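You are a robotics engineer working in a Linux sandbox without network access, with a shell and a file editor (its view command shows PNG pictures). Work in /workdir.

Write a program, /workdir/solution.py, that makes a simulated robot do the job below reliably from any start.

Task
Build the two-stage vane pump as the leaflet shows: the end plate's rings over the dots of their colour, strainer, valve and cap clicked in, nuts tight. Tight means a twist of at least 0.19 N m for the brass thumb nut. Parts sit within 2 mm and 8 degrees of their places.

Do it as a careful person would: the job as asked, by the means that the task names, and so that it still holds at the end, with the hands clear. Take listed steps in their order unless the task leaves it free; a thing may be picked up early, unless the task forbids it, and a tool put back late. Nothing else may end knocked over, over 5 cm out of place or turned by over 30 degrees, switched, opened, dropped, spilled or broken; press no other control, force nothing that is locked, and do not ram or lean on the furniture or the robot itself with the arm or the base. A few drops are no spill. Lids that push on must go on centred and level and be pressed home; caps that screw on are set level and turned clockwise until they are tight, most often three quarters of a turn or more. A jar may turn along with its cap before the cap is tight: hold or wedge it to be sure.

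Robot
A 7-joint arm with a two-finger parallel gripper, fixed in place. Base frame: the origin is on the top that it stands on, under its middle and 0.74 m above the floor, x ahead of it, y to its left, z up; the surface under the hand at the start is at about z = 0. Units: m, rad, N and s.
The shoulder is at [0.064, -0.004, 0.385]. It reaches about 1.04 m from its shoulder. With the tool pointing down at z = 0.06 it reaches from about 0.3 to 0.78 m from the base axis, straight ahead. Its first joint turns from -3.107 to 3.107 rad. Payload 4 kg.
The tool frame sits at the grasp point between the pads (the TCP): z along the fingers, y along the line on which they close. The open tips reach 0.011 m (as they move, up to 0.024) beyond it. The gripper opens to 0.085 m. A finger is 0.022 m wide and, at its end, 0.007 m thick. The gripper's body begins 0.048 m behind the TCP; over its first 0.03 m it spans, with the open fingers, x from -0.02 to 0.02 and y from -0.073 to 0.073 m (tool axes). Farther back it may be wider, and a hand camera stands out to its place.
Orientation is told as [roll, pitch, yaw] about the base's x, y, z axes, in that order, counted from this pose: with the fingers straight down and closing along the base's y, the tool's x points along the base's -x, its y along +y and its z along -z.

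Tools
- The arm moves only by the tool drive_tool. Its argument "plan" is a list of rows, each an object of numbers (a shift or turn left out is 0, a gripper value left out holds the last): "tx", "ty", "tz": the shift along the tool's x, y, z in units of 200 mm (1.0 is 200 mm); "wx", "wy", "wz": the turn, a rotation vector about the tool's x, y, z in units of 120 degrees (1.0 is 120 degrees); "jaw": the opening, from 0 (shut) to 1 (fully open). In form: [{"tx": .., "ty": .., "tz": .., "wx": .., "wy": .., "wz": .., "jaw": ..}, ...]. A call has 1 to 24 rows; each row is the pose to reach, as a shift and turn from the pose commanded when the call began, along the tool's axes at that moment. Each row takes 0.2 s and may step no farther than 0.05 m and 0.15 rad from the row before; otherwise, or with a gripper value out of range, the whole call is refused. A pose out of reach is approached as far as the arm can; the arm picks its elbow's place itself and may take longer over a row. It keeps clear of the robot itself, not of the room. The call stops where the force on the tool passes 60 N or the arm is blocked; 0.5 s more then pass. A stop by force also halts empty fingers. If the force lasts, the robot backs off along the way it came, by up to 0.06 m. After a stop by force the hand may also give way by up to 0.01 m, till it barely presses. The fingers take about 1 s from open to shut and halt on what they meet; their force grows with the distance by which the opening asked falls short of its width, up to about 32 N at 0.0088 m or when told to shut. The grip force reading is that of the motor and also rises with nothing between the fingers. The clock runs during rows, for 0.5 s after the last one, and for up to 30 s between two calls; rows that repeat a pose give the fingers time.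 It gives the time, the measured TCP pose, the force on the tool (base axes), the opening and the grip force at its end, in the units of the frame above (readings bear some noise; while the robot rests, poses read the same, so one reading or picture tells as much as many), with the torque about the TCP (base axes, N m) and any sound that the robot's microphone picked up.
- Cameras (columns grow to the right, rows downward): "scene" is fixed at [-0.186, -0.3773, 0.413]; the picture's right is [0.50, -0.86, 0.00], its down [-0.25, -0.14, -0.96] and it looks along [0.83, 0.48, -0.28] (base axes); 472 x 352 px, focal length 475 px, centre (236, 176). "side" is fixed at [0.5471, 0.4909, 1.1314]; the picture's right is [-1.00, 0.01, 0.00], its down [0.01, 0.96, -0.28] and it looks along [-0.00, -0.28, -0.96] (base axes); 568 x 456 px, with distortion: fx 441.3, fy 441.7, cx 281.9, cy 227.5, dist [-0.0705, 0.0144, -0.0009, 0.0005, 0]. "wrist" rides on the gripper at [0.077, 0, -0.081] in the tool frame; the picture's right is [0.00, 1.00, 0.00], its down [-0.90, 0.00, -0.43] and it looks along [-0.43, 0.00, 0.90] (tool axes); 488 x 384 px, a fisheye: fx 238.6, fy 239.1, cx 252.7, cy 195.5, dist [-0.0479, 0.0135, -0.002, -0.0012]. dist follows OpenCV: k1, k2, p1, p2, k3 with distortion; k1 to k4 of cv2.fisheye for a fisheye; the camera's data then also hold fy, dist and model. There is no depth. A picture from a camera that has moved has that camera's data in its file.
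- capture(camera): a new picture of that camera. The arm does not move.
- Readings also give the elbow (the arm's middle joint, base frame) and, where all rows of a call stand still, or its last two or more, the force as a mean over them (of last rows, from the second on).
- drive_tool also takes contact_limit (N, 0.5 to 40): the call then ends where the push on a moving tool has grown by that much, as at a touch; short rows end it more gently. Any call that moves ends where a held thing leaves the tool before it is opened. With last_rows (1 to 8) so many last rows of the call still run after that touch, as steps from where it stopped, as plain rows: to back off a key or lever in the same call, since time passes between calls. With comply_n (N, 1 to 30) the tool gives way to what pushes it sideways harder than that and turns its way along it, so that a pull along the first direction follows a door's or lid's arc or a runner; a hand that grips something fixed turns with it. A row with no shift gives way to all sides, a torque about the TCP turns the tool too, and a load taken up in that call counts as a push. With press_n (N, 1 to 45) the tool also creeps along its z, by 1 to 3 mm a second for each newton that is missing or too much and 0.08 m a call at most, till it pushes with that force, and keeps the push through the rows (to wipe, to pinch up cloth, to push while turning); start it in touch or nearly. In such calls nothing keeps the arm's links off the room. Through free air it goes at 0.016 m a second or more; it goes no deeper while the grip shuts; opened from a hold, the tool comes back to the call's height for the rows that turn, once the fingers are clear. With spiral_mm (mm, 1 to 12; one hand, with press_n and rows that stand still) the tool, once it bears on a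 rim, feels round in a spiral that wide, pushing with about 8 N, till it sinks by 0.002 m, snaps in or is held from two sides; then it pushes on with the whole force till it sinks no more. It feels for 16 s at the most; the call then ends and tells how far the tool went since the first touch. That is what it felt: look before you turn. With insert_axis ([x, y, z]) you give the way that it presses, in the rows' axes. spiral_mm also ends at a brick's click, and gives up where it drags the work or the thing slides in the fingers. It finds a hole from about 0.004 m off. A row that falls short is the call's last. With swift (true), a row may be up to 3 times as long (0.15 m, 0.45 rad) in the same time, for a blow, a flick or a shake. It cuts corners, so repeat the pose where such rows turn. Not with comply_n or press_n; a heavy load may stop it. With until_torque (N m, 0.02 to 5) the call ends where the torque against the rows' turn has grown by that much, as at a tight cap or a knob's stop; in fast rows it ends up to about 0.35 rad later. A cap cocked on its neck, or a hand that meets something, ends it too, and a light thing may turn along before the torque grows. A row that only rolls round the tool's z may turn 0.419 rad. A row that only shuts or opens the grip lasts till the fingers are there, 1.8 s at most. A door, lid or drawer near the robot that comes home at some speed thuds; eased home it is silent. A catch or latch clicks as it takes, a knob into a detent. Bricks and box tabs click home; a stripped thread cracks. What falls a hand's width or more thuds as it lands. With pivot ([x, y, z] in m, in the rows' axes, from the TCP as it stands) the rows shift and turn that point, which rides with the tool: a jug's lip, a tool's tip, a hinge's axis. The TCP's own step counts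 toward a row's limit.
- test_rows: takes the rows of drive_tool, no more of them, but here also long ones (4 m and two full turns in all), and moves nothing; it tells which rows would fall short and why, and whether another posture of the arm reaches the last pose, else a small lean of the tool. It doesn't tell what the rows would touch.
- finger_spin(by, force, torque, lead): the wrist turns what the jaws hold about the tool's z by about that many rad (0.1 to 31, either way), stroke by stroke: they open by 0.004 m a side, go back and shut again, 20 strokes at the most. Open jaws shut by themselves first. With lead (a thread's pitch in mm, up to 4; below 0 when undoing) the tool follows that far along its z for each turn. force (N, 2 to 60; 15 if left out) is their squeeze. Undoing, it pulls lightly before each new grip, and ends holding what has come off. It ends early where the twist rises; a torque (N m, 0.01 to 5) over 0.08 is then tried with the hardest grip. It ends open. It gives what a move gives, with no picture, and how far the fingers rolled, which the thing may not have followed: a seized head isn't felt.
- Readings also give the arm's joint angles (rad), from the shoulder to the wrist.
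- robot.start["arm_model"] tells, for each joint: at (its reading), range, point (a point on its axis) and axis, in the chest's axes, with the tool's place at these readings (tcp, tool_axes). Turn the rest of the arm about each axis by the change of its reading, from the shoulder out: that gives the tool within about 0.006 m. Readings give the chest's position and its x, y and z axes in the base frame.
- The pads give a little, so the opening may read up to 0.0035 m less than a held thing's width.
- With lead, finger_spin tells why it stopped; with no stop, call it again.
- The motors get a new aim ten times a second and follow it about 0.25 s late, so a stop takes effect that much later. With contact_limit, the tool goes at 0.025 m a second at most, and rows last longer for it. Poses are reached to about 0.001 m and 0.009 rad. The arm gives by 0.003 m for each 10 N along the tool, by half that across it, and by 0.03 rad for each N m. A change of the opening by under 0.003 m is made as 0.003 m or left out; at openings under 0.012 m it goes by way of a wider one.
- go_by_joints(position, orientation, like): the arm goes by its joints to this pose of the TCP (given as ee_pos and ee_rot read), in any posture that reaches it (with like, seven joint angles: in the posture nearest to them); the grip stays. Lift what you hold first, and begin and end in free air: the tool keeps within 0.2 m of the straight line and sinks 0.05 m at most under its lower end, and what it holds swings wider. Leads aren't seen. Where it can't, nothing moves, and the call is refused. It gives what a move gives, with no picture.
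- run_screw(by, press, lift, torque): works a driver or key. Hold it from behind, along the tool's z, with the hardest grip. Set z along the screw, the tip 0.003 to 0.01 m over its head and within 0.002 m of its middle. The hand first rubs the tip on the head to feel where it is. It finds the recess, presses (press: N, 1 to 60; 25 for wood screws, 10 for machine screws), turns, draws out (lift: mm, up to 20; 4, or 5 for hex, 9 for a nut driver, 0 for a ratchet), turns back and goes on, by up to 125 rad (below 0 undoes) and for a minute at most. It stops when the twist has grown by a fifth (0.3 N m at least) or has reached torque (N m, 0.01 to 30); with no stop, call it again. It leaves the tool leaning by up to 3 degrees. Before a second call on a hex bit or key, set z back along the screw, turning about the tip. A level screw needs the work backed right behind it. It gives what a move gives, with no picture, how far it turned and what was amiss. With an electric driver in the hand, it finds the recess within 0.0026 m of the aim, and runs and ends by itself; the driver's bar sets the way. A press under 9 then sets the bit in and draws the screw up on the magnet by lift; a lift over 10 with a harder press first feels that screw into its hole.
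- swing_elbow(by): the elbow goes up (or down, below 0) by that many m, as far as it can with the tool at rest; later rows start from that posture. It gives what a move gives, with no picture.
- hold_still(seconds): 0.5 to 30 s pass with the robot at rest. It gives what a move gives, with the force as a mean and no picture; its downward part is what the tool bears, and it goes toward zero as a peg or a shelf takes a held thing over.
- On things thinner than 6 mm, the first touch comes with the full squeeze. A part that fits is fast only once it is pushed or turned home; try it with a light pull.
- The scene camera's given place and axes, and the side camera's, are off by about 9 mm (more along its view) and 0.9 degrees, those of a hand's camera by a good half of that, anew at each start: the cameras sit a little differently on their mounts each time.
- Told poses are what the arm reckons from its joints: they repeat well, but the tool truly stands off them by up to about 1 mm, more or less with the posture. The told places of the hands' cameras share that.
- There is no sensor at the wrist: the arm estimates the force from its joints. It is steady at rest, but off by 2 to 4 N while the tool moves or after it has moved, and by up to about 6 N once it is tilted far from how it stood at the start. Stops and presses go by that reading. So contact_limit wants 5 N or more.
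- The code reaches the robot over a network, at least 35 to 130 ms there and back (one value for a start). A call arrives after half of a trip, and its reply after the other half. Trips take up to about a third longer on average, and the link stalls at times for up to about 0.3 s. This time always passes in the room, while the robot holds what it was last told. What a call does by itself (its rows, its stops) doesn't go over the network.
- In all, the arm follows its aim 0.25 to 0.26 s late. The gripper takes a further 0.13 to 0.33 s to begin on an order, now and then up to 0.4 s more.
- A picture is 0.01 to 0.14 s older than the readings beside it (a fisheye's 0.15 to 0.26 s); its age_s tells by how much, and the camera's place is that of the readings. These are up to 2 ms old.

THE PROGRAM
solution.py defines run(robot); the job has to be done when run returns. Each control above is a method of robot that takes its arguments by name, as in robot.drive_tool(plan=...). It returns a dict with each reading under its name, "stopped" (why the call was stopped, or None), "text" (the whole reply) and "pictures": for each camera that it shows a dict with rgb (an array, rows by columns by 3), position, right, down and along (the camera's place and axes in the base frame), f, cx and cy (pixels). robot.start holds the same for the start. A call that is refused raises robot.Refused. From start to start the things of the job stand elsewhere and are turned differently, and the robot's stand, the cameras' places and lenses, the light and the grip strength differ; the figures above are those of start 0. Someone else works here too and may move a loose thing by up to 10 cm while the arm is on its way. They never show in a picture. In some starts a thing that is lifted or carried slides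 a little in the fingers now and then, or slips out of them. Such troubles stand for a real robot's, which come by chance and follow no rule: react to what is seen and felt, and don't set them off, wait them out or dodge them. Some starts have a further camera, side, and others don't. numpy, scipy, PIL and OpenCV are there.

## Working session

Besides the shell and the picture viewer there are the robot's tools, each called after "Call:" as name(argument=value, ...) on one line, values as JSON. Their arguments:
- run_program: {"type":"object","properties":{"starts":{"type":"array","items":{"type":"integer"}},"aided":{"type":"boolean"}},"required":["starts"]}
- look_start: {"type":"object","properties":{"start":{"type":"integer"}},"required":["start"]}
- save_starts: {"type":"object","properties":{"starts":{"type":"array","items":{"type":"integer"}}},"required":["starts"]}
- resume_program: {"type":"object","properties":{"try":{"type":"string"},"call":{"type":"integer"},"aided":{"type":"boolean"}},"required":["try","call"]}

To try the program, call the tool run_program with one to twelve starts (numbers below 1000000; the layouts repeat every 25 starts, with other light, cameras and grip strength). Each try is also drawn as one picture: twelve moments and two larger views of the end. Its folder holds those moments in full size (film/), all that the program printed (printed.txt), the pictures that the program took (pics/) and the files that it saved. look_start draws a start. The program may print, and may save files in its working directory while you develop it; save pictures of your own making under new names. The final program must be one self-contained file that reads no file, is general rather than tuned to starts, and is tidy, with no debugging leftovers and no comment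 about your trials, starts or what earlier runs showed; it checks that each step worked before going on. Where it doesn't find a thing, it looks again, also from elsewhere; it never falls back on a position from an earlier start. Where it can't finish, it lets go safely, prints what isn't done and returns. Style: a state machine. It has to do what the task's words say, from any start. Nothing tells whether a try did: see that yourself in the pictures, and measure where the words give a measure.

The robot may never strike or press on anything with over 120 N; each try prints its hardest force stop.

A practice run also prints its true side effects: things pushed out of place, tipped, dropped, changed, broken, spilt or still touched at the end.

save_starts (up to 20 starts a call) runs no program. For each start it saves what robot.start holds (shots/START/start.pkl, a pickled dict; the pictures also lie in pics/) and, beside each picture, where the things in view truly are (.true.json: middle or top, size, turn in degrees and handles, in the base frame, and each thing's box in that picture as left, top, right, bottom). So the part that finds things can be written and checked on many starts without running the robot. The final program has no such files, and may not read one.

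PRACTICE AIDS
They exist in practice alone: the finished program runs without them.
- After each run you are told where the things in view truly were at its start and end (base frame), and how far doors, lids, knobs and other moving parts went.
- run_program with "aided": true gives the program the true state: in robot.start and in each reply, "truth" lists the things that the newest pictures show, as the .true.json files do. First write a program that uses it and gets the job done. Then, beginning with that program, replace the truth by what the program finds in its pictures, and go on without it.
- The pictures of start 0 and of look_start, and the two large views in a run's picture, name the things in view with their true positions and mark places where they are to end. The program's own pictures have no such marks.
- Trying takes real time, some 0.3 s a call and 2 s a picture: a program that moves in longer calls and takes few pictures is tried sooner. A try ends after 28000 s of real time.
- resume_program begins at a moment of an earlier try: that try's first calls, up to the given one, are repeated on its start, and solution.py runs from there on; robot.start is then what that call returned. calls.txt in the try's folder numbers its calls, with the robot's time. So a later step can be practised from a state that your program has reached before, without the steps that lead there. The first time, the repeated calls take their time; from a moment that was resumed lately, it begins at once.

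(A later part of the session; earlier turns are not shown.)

View /workdir/v/a.png

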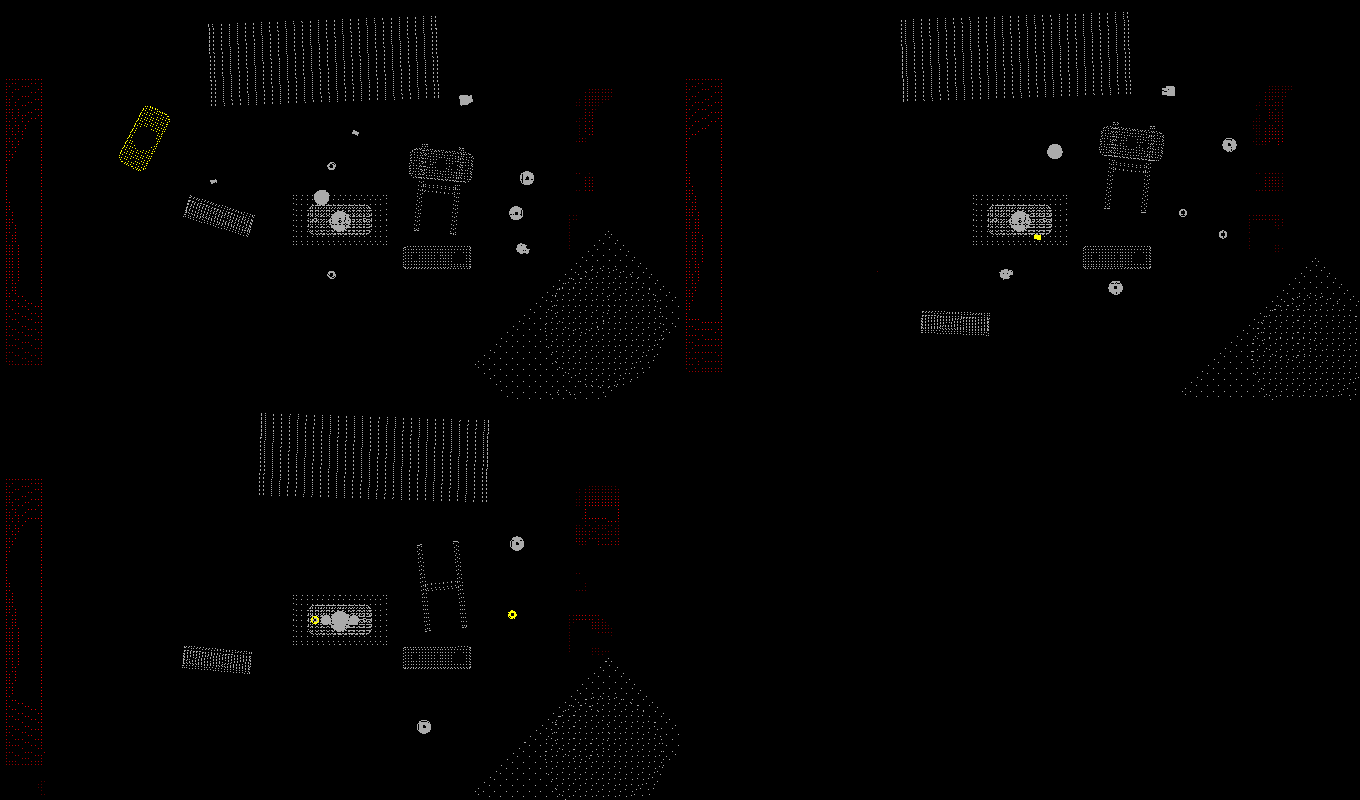

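```bash
cd /workdir && wc -l src/*.py *.py && cat src/a_head.py src/b_shape.py src/c_models.py
```

```text
    85 src/a_head.py
   176 src/b_shape.py
   173 src/c_models.py
   263 src/d_view.py
   340 src/e_find.py
   158 src/g_arm.py
   345 src/h_plan.py
   471 src/k_job.py
   107 dev.py
    19 kv.py
    52 lib0.py
    14 mk.py
     9 sheet.py
  2079 solution.py
     7 t1.py
    12 t10.py
    19 t11.py
    16 t12.py
     9 t13.py
    17 t14.py
    21 t15.py
    20 t16.py
    14 t17.py
     5 t18.py
     5 t19.py
    11 t2.py
    32 t20.py
    12 t21.py
     5 t22.py
     6 t23.py
    14 t24.py
     4 t25.py
    16 t26.py
    16 t27.py
     8 t28.py
    19 t29.py
    23 t3.py
    11 t30.py
    11 t31.py
     9 t32.py
    13 t33.py
    24 t34.py
    13 t4.py
    17 t5.py
    45 t6.py
    12 t7.py
    10 t8.py
    37 t9.py
    12 tr.py
    12 und.py
    34 x_aid.py
     5 x_col2.py
    36 x_collect.py
    62 x_dev.py
    40 x_exp.py
     4 x_tab.py
  5009 total
"""Builds the two-stage vane pump with a 7-joint arm and its wrist camera.

Every thing on the bench is modelled as a few rounded blocks.  The models are fitted to the
edges in the wrist pictures to find where things are, and are used again to keep the hand clear
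of them.  A state machine (Assembler) takes the parts through the leaflet's steps one by one.
Lengths are in metres, except in the model tables, which are in millimetres.
"""
import itertools
from dataclasses import dataclass, field
from functools import cached_property, lru_cache

import cv2
import numpy as np
from scipy import ndimage
from scipy.spatial import cKDTree
from scipy.spatial.transform import Rotation

MM = 0.001
DEG = np.pi / 180
UP = np.array([0.0, 0.0, 1.0])


# ---------------------------------------------------------------------------------------------
# Poses (4 x 4 matrices)
# ---------------------------------------------------------------------------------------------

def shift(x=0.0, y=0.0, z=0.0):
    pose = np.eye(4)
    pose[:3, 3] = x, y, z
    return pose


def turn(x=0.0, y=0.0, z=0.0):
    """The pose that turns by a rotation vector."""
    pose = np.eye(4)
    pose[:3, :3] = cv2.Rodrigues(np.array([x, y, z], float))[0]
    return pose


def nudge(step):
    """The pose for a shift and a rotation vector, six numbers in all."""
    pose = turn(*step[3:6])
    pose[:3, 3] = step[:3]
    return pose


def level_pose(x, y, z, yaw):
    return shift(x, y, z) @ turn(z=yaw)


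def inverse(pose):
    back = np.eye(4)
    back[:3, :3] = pose[:3, :3].T
    back[:3, 3] = -pose[:3, :3].T @ pose[:3, 3]
    return back


def carry(pose, points):
    return points @ pose[:3, :3].T + pose[:3, 3]


def place_of(pose):
    return pose[:3, 3]


def moved_to(pose, place):
    return shift(*(place - place_of(pose))) @ pose


def yaw_of(pose):
    return np.arctan2(pose[1, 0], pose[0, 0])


def turn_of(pose):
    return Rotation.from_matrix(pose[:3, :3]).as_rotvec()


def apart(first, second):
    """The distance between the origins of two poses."""
    return np.linalg.norm(place_of(first) - place_of(second))


def wrap(angle, period=2 * np.pi):
    return (angle + period / 2) % period - period / 2


# ---------------------------------------------------------------------------------------------
# Shapes
# ---------------------------------------------------------------------------------------------

SOLID, BEVEL, HOLE, PAINT = "solid", "bevel", "hole", "paint"


class Block:
    """An upright prism over a rounded rectangle; the arguments are in millimetres."""

    def __init__(self, length, width, low, high, x=0.0, y=0.0, corner=0.0, kind=SOLID):
        self.half = np.array([length, width]) * MM / 2
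        self.at = np.array([x, y]) * MM
        self.low, self.high, self.corner, self.kind = low * MM, high * MM, corner * MM, kind

    def plan_distance(self, points):
        over_x = np.abs(points[..., 0] - self.at[0]) - self.half[0] + self.corner
        over_y = np.abs(points[..., 1] - self.at[1]) - self.half[1] + self.corner
        outside = np.hypot(np.maximum(over_x, 0), np.maximum(over_y, 0))
        return outside + np.minimum(np.maximum(over_x, over_y), 0) - self.corner

    def distance(self, points):
        side = self.plan_distance(points)
        end = np.maximum(self.low - points[..., 2], points[..., 2] - self.high)
        outside = np.hypot(np.maximum(side, 0), np.maximum(end, 0))
        return outside + np.minimum(np.maximum(side, end), 0)

    def corners(self):
        """The centre of each corner's arc with the direction in which that arc begins."""
        signs = ((1, 1), (-1, 1), (-1, -1), (1, -1))
        return [(self.at + (self.half - self.corner) * sign, k * np.pi / 2)
                for k, sign in enumerate(signs)]

    def outline(self, step):
        """Points round the block's plan and the outward normals there."""
        points, normals = [], []
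        corners = self.corners()
        for (centre, angle), (following, _) in zip(corners, corners[1:] + corners[:1]):
            for part in spread(self.corner * np.pi / 2, step, least=3):
                normals.append(heading(angle + part * np.pi / 2))
                points.append(centre + self.corner * normals[-1])
            for part in spread(np.linalg.norm(following - centre), step, least=2):
                normals.append(heading(angle + np.pi / 2))
                points.append(centre + part * (following - centre) + self.corner * normals[-1])
        return np.array(points), np.array(normals)

    @cached_property
    def hull(self):
        """Points on rings from the block's underside to its top."""
        ring = np.vstack([self.outline(20 * MM)[0], [centre for centre, _ in self.corners()]])
        return np.vstack([raised(ring, z) for z in np.linspace(self.low, self.high, 30)])


def disc(diameter, low, high, x=0.0, y=0.0, kind=SOLID):
    return Block(diameter, diameter, low, high, x, y, diameter / 2, kind)


def heading(angle):
    return np.array([np.cos(angle), np.sin(angle)])


def spread(length, step, least):
    """Evenly spaced fractions of a length, about a step apart."""
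    count = max(least, round(length / step)) if length > 1e-6 else 0
    return (np.arange(count) + 0.5) / max(count, 1)


def raised(points, height):
    return np.column_stack([points, np.broadcast_to(height, len(points))])


def plan_grid(low, high, step):
    """The points of a level grid between two corners; rows run along x."""
    return np.stack(np.meshgrid(*(np.arange(a + step / 2, b, step) for a, b in zip(low, high))), -1)


class Shape:
    """Solid blocks less holes.  The origin is in the middle of the underside."""

    def __init__(self, *blocks, step=1.5):
        self.blocks, self.step = blocks, step * MM
        self.solids = [b for b in blocks if b.kind in (SOLID, BEVEL)]
        self.holes = [b for b in blocks if b.kind == HOLE]
        self.height = max(b.high for b in self.solids)
        self.half = np.max([np.abs(b.at) + b.half for b in self.solids], axis=0)
        self.radius = max(np.linalg.norm(np.abs(b.at) + b.half - b.corner) + b.corner
                          for b in self.solids)
        self.middle = UP * self.height / 2
        self.span = np.hypot(self.radius, self.height / 2)
        self.rims, self.rim_tangents = self._find_rims()

    def distance(self, points):
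        """How far points (in the shape's frame) are outside it; below zero inside."""
        distance = np.min([b.distance(points) for b in self.solids], axis=0)
        for hole in self.holes:
            distance = np.maximum(distance, -hole.distance(points))
        return distance

    def _is_crease(self, points, first, second):
        inside = sum((self.distance(points + 0.1 * MM * (a * first + b * second)) < 0) * 1
                     for a in (-1, 1) for b in (-1, 1))
        return inside % 2 == 1

    def _find_rims(self):
        """Points on the level edges, with their tangents."""
        levels = {level for b in self.solids for level in (b.low, b.high)}
        rims, tangents = [], []
        for block in self.blocks:
            outline, normals = block.outline(self.step)
            normals = raised(normals, 0.0)
            for level in sorted(levels | {block.low, block.high}):
                if (block.high if block.kind == BEVEL else block.low) <= level <= block.high:
                    points = raised(outline, level)
                    keep = self._is_crease(points, normals, UP) | (block.kind == PAINT)
                    rims.append(points[keep])
                    tangents.append(np.cross(UP, normals[keep]))
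        return np.vstack(rims), np.vstack(tangents)

    def edges(self, eye):
        """Points and tangents of all edges, with the contours that an eye sees on round sides."""
        uprights = [np.empty((0, 3))]
        for block in self.solids + self.holes:
            low, high = max(block.low, 0.0), min(block.high, self.height)
            heights = low + (high - low) * spread(high - low, self.step, least=2)
            for centre, angle in block.corners():
                if block.corner == 0:
                    points = raised(np.tile(centre, (len(heights), 1)), heights)
                    uprights.append(points[self._is_crease(points, *np.eye(3)[:2])])
                    continue
                way = eye[:2] - centre
                if block.kind != SOLID or np.linalg.norm(way) <= block.corner:
                    continue
                for side in (-1, 1):
                    normal = np.arctan2(way[1], way[0])
                    normal += side * np.arccos(block.corner / np.linalg.norm(way))
                    if abs(wrap(normal - angle - np.pi / 4)) <= np.pi / 4:
                        foot = centre + block.corner * heading(normal)
                        points = raised(np.tile(foot, (len(heights), 1)), heights)
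                        uprights.append(points[np.abs(self.distance(points)) < 0.05 * MM])
        uprights = np.vstack(uprights)
        return (np.vstack([self.rims, uprights]),
                np.vstack([self.rim_tangents, np.tile(UP, (len(uprights), 1))]))

    def hides(self, points, eye, margin=-0.02 * MM):
        """Which points the shape hides from an eye, all in its own frame."""
        ways = eye - points
        length = np.linalg.norm(ways, axis=1)
        ways /= length[:, None]
        along = np.sum((self.middle - points) * ways, axis=1)
        miss = np.linalg.norm(points + along[:, None] * ways - self.middle, axis=1)
        chord = np.sqrt(np.maximum((self.span + margin) ** 2 - miss ** 2, 0))
        gone, end = np.maximum(along - chord, 0.4 * MM), np.minimum(along + chord, length)
        hidden = np.zeros(len(points), bool)
        live = np.flatnonzero(gone < end)
        while len(live):
            clear = self.distance(points[live] + gone[live, None] * ways[live]) - margin
            hidden[live] = clear < 0
            gone[live] += np.maximum(clear, np.clip(gone[live], 0.5 * MM, 2 * MM))
            live = live[(clear >= 0) & (gone[live] < end[live])]
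        return hidden

    @cached_property
    def skin(self):
        """Points all over the shape's faces, for clearance checks."""
        step, points = np.clip(self.span / 12, 2 * MM, 15 * MM), []
        for block in self.solids:
            outline, _ = block.outline(step)
            if block.corner == 0:
                outline = np.vstack([outline, [centre for centre, _ in block.corners()]])
            count = 2 + int((block.high - block.low) / step)
            points += [raised(outline, z) for z in np.linspace(block.low, block.high, count)]
            face = plan_grid(block.at - block.half, block.at + block.half, step).reshape(-1, 2)
            points.append(raised(face[block.plan_distance(face) < 0], block.high))
        points = np.vstack(points)
        return points[np.abs(self.distance(points)) < 0.1 * MM]

# ---------------------------------------------------------------------------------------------
# The things of the job
# ---------------------------------------------------------------------------------------------

STUD_X, PORT_X, SHAFT_Y, VANE_X = 46, 26, -2.6, 14.7
LEAFLET_LEAN = 29.6 * DEG


def slab(height, *more):
    """A layer of the pump's stack, with its two stud holes."""
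    return Shape(Block(116, 53.8, 0, height, corner=12),
                 *(disc(7.2, -1, height + 1, x, kind=HOLE) for x in (-STUD_X, STUD_X)),
                 *more, step=2.5)


def stator(height):
    return slab(height, disc(42.6, -1, height + 1, kind=HOLE))


def rotor(height):
    return Shape(disc(35.6, 0, height), Block(8.6, 11.6, -1, height + 1, kind=HOLE),
                 *(Block(12, 5.6, -1, height + 1, x, kind=HOLE) for x in (-15.1, 15.1)))


def plug(stem, length, head, height, bevel):
    return Shape(disc(stem, 0, length), disc(head, length, height - bevel),
                 disc(head - 2 * bevel, height - bevel, height, kind=BEVEL), step=1.2)


SHAPES = {
    "base": Shape(Block(170.4, 90.4, 0, 7.2), Block(115.7, 53.3, 7.2, 38, corner=12),
                  Block(8, 11, 38, 95, 0, SHAFT_Y), Block(5, 8, 95, 97.7, 0, SHAFT_Y, 0, BEVEL),
                  *(disc(5.6, 38, 132, x) for x in (-STUD_X, STUD_X)), step=3),
    "valve holder": Shape(Block(124, 40, 0, 12, corner=4), disc(21.8, -1, 13, 40, kind=HOLE),
                          disc(9, -1, 13, 0, kind=HOLE), disc(12.6, -1, 13, -40, kind=HOLE),
                          step=2.5),
    "vane holder": Shape(Block(124, 39.6, 0, 8), Block(124, 23.8, 8, 14),
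                         *(Block(11.2, 6.2, 8, 15, x, kind=HOLE) for x in (-45, -15, 15, 45)),
                         step=2.5),
    "plate rest": Shape(*(Block(8, 160, 0, 12, x) for x in (-34, 34)), Block(60, 12, 0, 6),
                        step=2.5),
    "leaflet": Shape(Block(420, 3, 5, 303), step=8),
    "robot stand": Shape(Block(212, 348, 60, 100, 15, 42), disc(220, 0, 60), disc(100, 100, 450, 60),
                         disc(80, 100, 700, -55, 165), step=50),
    "tall rotor": rotor(29.4),
    "short rotor": rotor(17.4),
    "tall stator": stator(30),
    "short stator": stator(18),
    "tall vane": Shape(Block(10, 4.9, 0, 29), step=1.2),
    "short vane": Shape(Block(10, 4.9, 0, 17), step=1.2),
    "middle plate": slab(8, disc(21.8, -1, 9, kind=HOLE)),
    "end plate": slab(10, disc(21.8, -1, 11, kind=HOLE), disc(12.7, -1, 11, -PORT_X, kind=HOLE),
                      disc(9.1, -1, 11, PORT_X, kind=HOLE),
                      *(disc(20.5, 10, 10, x, kind=PAINT) for x in (-PORT_X, PORT_X))),
    "cap": plug(20.6, 5, 26.8, 18, 1.2),
    "valve": plug(7.7, 8, 16.8, 22, 3.3),
    "strainer": plug(11.4, 8, 16.8, 22, 0.8),
    "spacer": Shape(disc(14, 0, 16), disc(7, -1, 17, kind=HOLE), step=1.2),
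    "nut": Shape(disc(14, 0, 3), disc(24.6, 3, 14), disc(6.3, -1, 15, kind=HOLE)),
}

ROUND = {"tall rotor", "short rotor", "cap", "valve", "strainer", "spacer", "nut"}
PLUGS = {"cap", "valve", "strainer"}
VANES = {"tall vane", "short vane"}
ONE_WAY_UP = PLUGS | {"end plate", "nut"}
PAINT_OF = {"base": "teal", "end plate": "teal", "tall vane": "brown", "short vane": "brown",
            "valve": "red", "strainer": "blue", "nut": "brass"}
GRIP_FROM = {"cap": 5 * MM, "valve": 8 * MM, "strainer": 8 * MM, "nut": 3 * MM}


RING_POINTS = np.array([(PORT_X + 8.3 * np.cos(a), 8.3 * np.sin(a), 10.1) for a in range(19)]) * MM
DOT_POINTS = np.array(list(itertools.product(range(30, 41, 2), (-26.8, 26.8), range(17, 28, 2)))) * MM


def repeat_angle(kind):
    """The turn about its axis after which a part looks the same; zero for any turn."""
    if kind == "end plate":
        return 2 * np.pi
    return 0.0 if kind in ROUND and "rotor" not in kind else np.pi


@dataclass(eq=False)
class Body:
    """A shape at a pose."""
    kind: str
    pose: np.ndarray
    shape: Shape = None

    def __post_init__(self):
        self.shape = self.shape or SHAPES[self.kind]

    @property
    def middle(self):
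        return carry(self.pose, self.shape.middle)

    @property
    def skin(self):
        return carry(self.pose, self.shape.skin)

    @property
    def bottom(self):
        return self.skin[:, 2].min()

    def distance(self, points):
        return self.shape.distance(carry(inverse(self.pose), points))

    def hides(self, points, eye, margin=-0.02 * MM):
        back = inverse(self.pose)
        return self.shape.hides(carry(back, points), carry(back, eye), margin)


STANDING, LYING, INVERTED = "standing", "lying", "inverted"


def attitude(part):
    if abs(part.pose[2, 2]) < 0.7:
        return LYING
    return INVERTED if part.kind in ONE_WAY_UP and part.pose[2, 2] < 0 else STANDING


def is_askew(part):
    upright = np.abs(part.pose[2, :3])
    if part.kind in ROUND:
        upright = np.array([np.hypot(*upright[:2]), upright[2]])
    return upright.max() < np.cos(4 * DEG)


def resting(kind, pose, spot):
    """The pose, turned like the one given, of a part whose middle is over a spot that it rests on."""
    body = Body(kind, pose)
    return shift(*spot[:2] - body.middle[:2], spot[2] - body.bottom) @ pose


def flipped(kind, pose):
    return pose @ shift(z=SHAPES[kind].height) @ turn(x=np.pi)


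# ---------------------------------------------------------------------------------------------
# The hand (in the tool frame)
# ---------------------------------------------------------------------------------------------

FULL_GAP, PAD_HALF_WIDTH = 85 * MM, 11 * MM
HAND_BODY = Shape(disc(76, -310, -96), Block(28, 76, -96, -62), Block(26, 46, -62, -46),
                  Block(22, 38, -114, -78, -41), Block(34, 32, -112, -78, 79),
                  Block(30, 12, -122, -98, 50), Block(46, 92, -158, -135, 55), step=50)
FINGER = Shape(Block(22, 7, -37.5, 0, 0, 3.5), Block(21, 13, -40, -6, 0, 6.5),
               Block(28, 18, -52, -37.5, 0, 9), Block(20, 32, -50, -37, 0, 16), step=50)
INNER_LINK = Shape(Block(39, 12, -5, 63), step=50)
OUTER_LINK = Shape(Block(30, 13, -6, 54), step=50)


def tip_reach(gap):
    """How far the fingertips stand beyond the tool point at an opening."""
    return np.sqrt((57.5 * MM) ** 2 - (gap / 2 - 5.7 * MM) ** 2) - 33 * MM


@lru_cache(maxsize=None)
def hand_bodies(gap):
    """The hand's pieces at an opening: its body, then three for each finger."""
    def link(shape, start, end):
        return shape, shift(0, *start) @ turn(x=-np.arctan2(end[0] - start[0], end[1] - start[1]))

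    tip = tip_reach(gap)
    swing = np.arccos((gap / 2 - 5.7 * MM) / (57.5 * MM)) - np.arctan2(44, 37)
    crank = np.array([30.6, -83.5]) * MM + 31.8 * MM * heading(swing - 0.13)
    pieces = [(FINGER, shift(0, gap / 2, tip)),
              link(INNER_LINK, (13.2 * MM, -77.5 * MM), (gap / 2 + 7.5 * MM, tip - 44.5 * MM)),
              link(OUTER_LINK, crank, (gap / 2 + 25.5 * MM, tip - 45 * MM))]
    return [Body("hand", np.eye(4), HAND_BODY)] + [
        Body("hand", side @ pose, shape)
        for side in (np.eye(4), turn(z=np.pi)) for shape, pose in pieces]
```

```bash
cd /workdir && cat src/h_plan.py
```

```text
# ---------------------------------------------------------------------------------------------
# Clearance and routes
# ---------------------------------------------------------------------------------------------

class Room:
    """The obstacles at one moment, as a cloud of points over the bench's top."""

    def __init__(self, bodies, floor, clutter=()):
        self.points = np.vstack([body.skin for body in bodies] + list(clutter))
        self.floor, self.shafts = floor, {}
        self.tall = [body for body in bodies if body.kind == "leaflet"]

    def around(self, body, reach=20 * MM):
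        """The distance from a body to the nearest obstacle, up to a reach."""
        near = np.sum((self.points - body.middle) ** 2, axis=1) < (body.shape.span + reach) ** 2
        return body.distance(self.points[near]).min(initial=reach)

    def hand_clearance(self, tool, gap, reach=20 * MM):
        """The distance from the hand to the nearest obstacle, up to a reach."""
        points = carry(inverse(tool), self.points)
        points[:, 1] = np.abs(points[:, 1])
        least = reach
        for body in hand_bodies(round(gap, 3))[:4]:
            local = carry(inverse(body.pose), points)
            low = min(block.low for block in body.shape.solids)
            near = (np.all(np.abs(local[:, :2]) < body.shape.half + reach, axis=1)
                    & (local[:, 2] > low - reach) & (local[:, 2] < body.shape.height + reach))
            least = body.shape.distance(local[near]).min(initial=least)
        return min(least, carry(tool, hand_corners(round(gap, 3)))[:, 2].min() - self.floor)

    def arm_is_clear(self, joints):
        elbow, wrist, _ = arm_at(joints)
        bones = np.linspace(elbow, wrist, 10)
        return (wrist[2] > self.floor + 0.1
                and all(body.distance(bones).min() > 0.07 for body in self.tall))

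    def is_free(self, tool, gap, margin, load=None):
        """Whether the hand, and a body that it holds (given in the tool frame), are clear."""
        if load and self.around(Body(load.kind, tool @ load.pose), 2 * margin) < margin:
            return False
        return self.hand_clearance(tool, gap, 2 * margin) >= margin

    def allows(self, tool, gap, margin, load=None):
        joints = joints_for(tool)
        return (joints is not None and self.arm_is_clear(joints)
                and self.is_free(tool, gap, margin, load))

    def has_shaft(self, tool, gaps, height, margin):
        """Whether the hand can go straight up from a pose at each of some openings."""
        key = (tool.round(4).tobytes(), gaps, height, margin)
        if key not in self.shafts:
            rises = (max(margin - TIP_CLEAR + 0.3 * MM, 0), height, *np.arange(10 * MM, height, 15 * MM))
            self.shafts[key] = all(self.allows(shift(z=rise) @ tool, gap, margin)
                                   for rise in rises for gap in gaps)
        return self.shafts[key]


@lru_cache(maxsize=None)
def hand_corners(gap):
    return np.vstack([carry(body.pose, raised(block.at + block.half * sign * np.ones((2, 1)),
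                                              [block.low, block.high]))
                      for body in hand_bodies(gap) for block in body.shape.solids
                      for sign in itertools.product((-1, 1), repeat=2)])


def is_straight(start, end):
    """Whether a move is better made on a line than by the joints."""
    return apart(start, end) < 0.25 and np.linalg.norm(turn_of(inverse(start) @ end)) < 0.12


def routes(start, goal):
    """Lists of poses that lead from a start to a goal, the shortest first."""
    def lifted(pose, height):
        return shift(z=max(0, height - pose[2, 3])) @ pose

    def parked(pose, distance):
        angle = bearing(place_of(pose))
        return tool_pose(around_shoulder(angle, distance, 0.3), angle)

    def ways_out(pose):
        yield []
        yield [lifted(pose, 0.2)]
        yield [pose @ shift(z=-0.08)]
        for height in (0.14, 0.24):
            high = lifted(pose, height)
            yield [high, tool_pose(place_of(high), np.arctan2(-pose[0, 1], pose[1, 1]) + np.pi)]

    yield [goal]
    for height in (0.14, 0.2, 0.28, 0.36):
        yield [lifted(start, height), goal]
        yield [lifted(goal, height), goal]
        yield [lifted(start, height), lifted(goal, height), goal]
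    middles = [[], *([parked(end, far)] for far in (0.42, 0.3) for end in (start, goal)),
               [parked(start, 0.36), parked(goal, 0.36)]]
    yield from sorted((first + middle + last[::-1] + [goal] for first, middle, last
                       in itertools.product(ways_out(start), middles, ways_out(goal))), key=len)


def leg_is_free(room, start, joints, end, gap, load):
    """Whether one leg of a route stays clear; its margin grows with the distance from its ends."""
    def margin_at(tool):
        return min(30 * MM, 1 * MM + 0.3 * min(apart(tool, start), apart(tool, end)))

    if is_straight(start, end):
        return all(room.allows(pose, gap, min(6 * MM, margin_at(pose)), load)
                   for pose in between(start, end, 15 * MM))
    last = joints_for(end)
    count = 4 + int(np.abs(last - joints).max() * 8 + apart(start, end) / (30 * MM))
    line = np.linspace(place_of(start), place_of(end), 20)
    for part in spread(count, 1, least=1):
        posture = joints + part * (last - joints)
        tool = arm_at(posture)[2]
        strays = (np.linalg.norm(line - place_of(tool), axis=1).min() > 0.16
                  or tool[2, 3] < line[:, 2].min() - 0.035)
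        if strays or not (room.arm_is_clear(posture) and room.is_free(tool, gap, margin_at(tool), load)):
            return False
    return True


def free_routes(room, start, joints, goal, gap, load=None):
    known = {}

    def is_free(start, joints, end):
        key = start.tobytes(), end.tobytes()
        if key not in known:
            known[key] = (joints_for(end) is not None
                          and leg_is_free(room, start, joints, end, gap, load))
        return known[key]

    for route in routes(start, goal):
        route = [pose for pose, before in zip(route, [start] + route) if not np.allclose(pose, before)]
        postures = itertools.chain([joints], map(joints_for, route))
        if all(is_free(*leg) for leg in zip([start] + route, postures, route)):
            yield route


# ---------------------------------------------------------------------------------------------
# Grasps
# ---------------------------------------------------------------------------------------------

HOVER = 55 * MM            # the hand stands so far over a grasp while it looks
TIP_CLEAR = 1.2 * MM       # the fingertips keep so far over what a part rests on
LEANS = np.array([0, 10, -10, 20, -20, 30, -30, 38, -38, 45, -45, 52, -52, 60, -60]) * DEG
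TURNS = np.arange(24) * 15 * DEG


@dataclass(frozen=True)
class Care:
    """How wide a margin the hand keeps, and how far it may lean out of the arm's plane (a sine)."""
    margin: float
    sideways: float

    def suits(self, tool):
        across = heading(bearing(place_of(tool)) + np.pi / 2)
        return abs(tool[:2, 2] @ across) <= self.sideways and joints_for(tool) is not None


CARES = (Care(2.5 * MM, 0.45), Care(2.5 * MM, 1.0), Care(1 * MM, 1.0))


@dataclass
class Goal:
    """Where a held part is let go.

    On its way down the part meets its guide when it is a stroke above that pose.  The fingers
    stay above the deck.  The pose may be turned by multiples of the repeat angle (0: by any).
    """
    pose: np.ndarray
    deck: float
    stroke: float = 0.0
    repeat: float = 0.0
    lean: float = 62 * DEG      # the most that the hand may lean there
    on_pump: bool = False
    spun: bool = False          # the part must lie on the tool's axis


@dataclass
class Transfer:
    """A way to take a part and put it down: hold is the part's pose in the tool frame."""
    source: np.ndarray
    hold: np.ndarray
    width: float
    opening: float
    target: np.ndarray
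    goal: Goal


@dataclass
class Drag:
    """A way to draw a stator nearer with the shut fingers in its bore."""
    hook: np.ndarray            # the tool's pose in the bore, relative to the stator's place
    way: np.ndarray


def closings(part):
    """The tool yaws at which level jaws fit a part, each with the part's width there."""
    axes, size = part.pose[:3, :3], np.append(2 * part.shape.half, part.shape.height)
    yaws = np.arctan2(axes[1], axes[0])
    if part.kind in ROUND and abs(axes[2, 2]) > 0.85:
        return [(yaws[2 if is_askew(part) else 0] + angle, size[0]) for angle in TURNS]
    if part.kind in ROUND:
        return [(yaws[2] + k * np.pi / 2, size[2 * (k % 2)]) for k in range(4)]
    return [(yaws[k] + angle, size[k])
            for k in range(3) if abs(axes[2, k]) < 0.3 and size[k] < FULL_GAP - 15 * MM
            for angle in (-np.pi / 2, np.pi / 2)]


def grip_zone(kind, endwise):
    """Points of a part that the pads ought to cover."""
    shape = SHAPES[kind]
    half = np.minimum(shape.half, 4 * MM) * (endwise or kind not in ROUND)
    heights = np.linspace(0 if endwise else GRIP_FROM.get(kind, 0), shape.height, 30)
    return np.array(list(itertools.product(*(np.linspace(-h, h, 3) for h in half), heights)))


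def holds(part, tool, width, target, goal):
    """Holds with the tool turned as given, those that cover most of the grip zone first."""
    zone = grip_zone(part.kind, abs(tool[:3, 1] @ part.pose[:3, 2]) > 0.7)
    centred = inverse(moved_to(tool, carry(part.pose, zone.mean(axis=0)))) @ part.pose
    zone, tip = carry(centred, zone), tip_reach(width)
    sides = np.array([0] if goal.spun else [0, -2, 2, -4, 4, -6, 6, -8, 8]) * MM
    depths = np.arange(-12, 20, 0.5) * MM
    side, depth = np.meshgrid(sides, depths, indexing="ij")
    cover = np.mean((np.abs(zone[:, 0] - side[..., None]) < PAD_HALF_WIDTH - 1.5 * MM)
                    & (zone[:, 2] < depth[..., None]) & (zone[:, 2] > depth[..., None] - 24 * MM), 2)
    for pose, level in ((part.pose, part.bottom), (target, goal.deck)):
        up = (pose @ inverse(centred))[2]
        lowest = up[3] + up[0] * side + up[2] * depth - abs(up[0]) * PAD_HALF_WIDTH
        cover[lowest < level + TIP_CLEAR] = 0
    found = []
    for row, side in zip(cover, sides):
        best = row.argmax()
        found += [(row[k] - 15 * abs(side), shift(-side, 0, tip - depths[k]) @ centred)
                  for k in range(best, max(best - 20, -1), -6) if row[k] > max(0.25, 0.4 * row[best])]
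    return [hold for _, hold in sorted(found, key=lambda f: -f[0])[:12]]


def turnings(part, goal, reference, care):
    """The ways to turn a part into a goal's attitude about the jaws' line, the easiest first.

    Each is the tool's pose at the part, the part's width, the part and its pose at the goal.
    At the goal the camera is best on the side of the reference yaw.
    """
    found = []
    poses = [part.pose] + ([] if part.kind in ONE_WAY_UP else [flipped(part.kind, part.pose)])
    for (yaw, width), lean in itertools.product(closings(part), LEANS):
        tool = tool_pose(part.middle, yaw, lean) @ shift(z=-15 * MM)
        if not care.suits(tool):
            continue
        ease = 0.1 * strain(joints_for(tool))
        for pose in poses:
            up = tool[:3, :3].T @ pose[:3, :3] @ goal.pose[2, :3]
            last_lean = np.arctan2(up[0], -up[2])
            if abs(up[1]) > 0.3 or abs(last_lean) > goal.lean:
                continue
            first = tool_pose((0, 0, 0), reference, last_lean) @ inverse(tool) @ pose
            first = yaw_of(first @ inverse(goal.pose))
            for angle in TURNS:
                miss = wrap(first + angle, goal.repeat) if goal.repeat else 0.0
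                if abs(miss) <= 7.5 * DEG:
                    cost = (abs(lean) + abs(last_lean) + 0.5 * (lean ** 2 + last_lean ** 2)
                            + 3 * abs(up[1]) + ease
                            + 0.5 * abs(wrap(angle, np.pi)) + 0.05 * abs(wrap(angle)))
                    found.append((cost, tool, width, pose, first + angle - miss))
    middle = carry(goal.pose, part.shape.middle)
    for _, tool, width, pose, spin in sorted(found, key=lambda f: f[0]):
        target = shift(*middle) @ turn(z=spin) @ shift(*-middle) @ goal.pose
        yield tool, width, Body(part.kind, pose), target


def plan_transfer(room, part, goal, reference, care):
    """The easiest grasp that has room at the part, at the goal and between them, or None."""
    blocked, tries = set(), 0
    for tool, width, held, target in turnings(part, goal, reference, care):
        if tool.tobytes() in blocked or not care.suits(target @ inverse(held.pose) @ tool):
            continue
        blocked.add(tool.tobytes())
        for hold in holds(held, tool, width, target, goal):
            first, last = held.pose @ inverse(hold), target @ inverse(hold)
            opening = next((gap for gap in (width + 18 * MM, width + 8 * MM)
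                            if room.has_shaft(first, (gap, width), HOVER, care.margin)), None)
            if opening is None:
                continue
            blocked.discard(tool.tobytes())
            if room.has_shaft(last, (width + 8 * MM, width), goal.stroke + 30 * MM, care.margin):
                first, last = shift(z=HOVER) @ first, shift(z=goal.stroke + 20 * MM) @ last
                if any(free_routes(room, first, joints_for(first), last, width, Body(part.kind, hold))):
                    return Transfer(held.pose, hold, width, opening, target, goal)
                tries += 10
                break
        tries += 1
        if tries > 60:
            break
    return None


def free_spots(room, part, base, count=5):
    """Spots within easy reach where a part can be put down, the best first."""
    spots = plan_grid((-0.36, -0.16), (0.36, 0.14), 20 * MM).reshape(-1, 2)
    spots = carry(base.pose, raised(spots, 0.0))
    spots[:, 2] = room.floor
    free = cKDTree(room.points[:, :2]).query(spots[:, :2])[0] - part.shape.radius
    reach = np.linalg.norm(spots[:, :2] - SHOULDER[:2], axis=1)
    cost = (4 * np.maximum(0.07 - free, 0) + 2 * np.maximum(np.abs(reach - 0.48) - 0.08, 0)
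            + 0.1 * np.linalg.norm(spots - part.middle, axis=1))
    chosen = []
    for index in np.argsort(cost):
        if (len(chosen) < count and free[index] > 15 * MM
                and all(np.linalg.norm(spots[index] - other) > 50 * MM for other in chosen)):
            chosen.append(spots[index])
    return chosen


def staging_goals(room, part, base, relay):
    """Goals on the bench that stand a part up, and then those that lay it down well aligned."""
    spots = free_spots(room, part, base)
    if attitude(part) != INVERTED:
        for spot in spots:
            yield Goal(shift(*spot), room.floor)
    if attitude(part) != STANDING and relay:
        for spot, angle in itertools.product(spots, np.array([0, 45, -45, 90, -90]) * DEG):
            pose = part.pose if attitude(part) == LYING else turn(y=-np.pi / 2)
            pose = turn(z=bearing(spot) + angle - np.arctan2(-pose[1, 2], -pose[0, 2])) @ pose
            yield Goal(resting(part.kind, pose, spot), room.floor, repeat=2 * np.pi)


def drags(room, part, care):
    """The ways to draw a stator that stands far off towards the robot, the longest first."""
    away, bore = bearing(part.middle), np.append(part.middle[:2], part.bottom)
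    for lean in LEANS[LEANS >= 0]:
        low_corner = np.array([-PAD_HALF_WIDTH, 0, tip_reach(0.0)])
        hook = tool_pose((0, 0, part.shape.height - 13 * MM), away, lean) @ shift(*-low_corner)
        hook = shift(*heading(away) * (13 * MM * np.tan(lean) - 12 * MM)) @ hook
        if room.has_shaft(shift(*bore) @ hook, (0.0,), HOVER, care.margin):
            break
    else:
        return
    for length, angle in itertools.product(np.arange(0.24, 0.03, -0.03), (0, 15, -15, 30, -30, 45, -45)):
        way = np.append(-length * heading(away + angle * DEG), 0)
        shifts = between(np.eye(4), shift(*way), 10 * MM)
        if outreach(bore + way) > 0.62 and all(
                room.around(Body(part.kind, step @ part.pose)) > 8 * MM
                and room.allows(step @ shift(*bore) @ hook, 0.0, care.margin) for step in shifts):
            yield Drag(hook, way)
```

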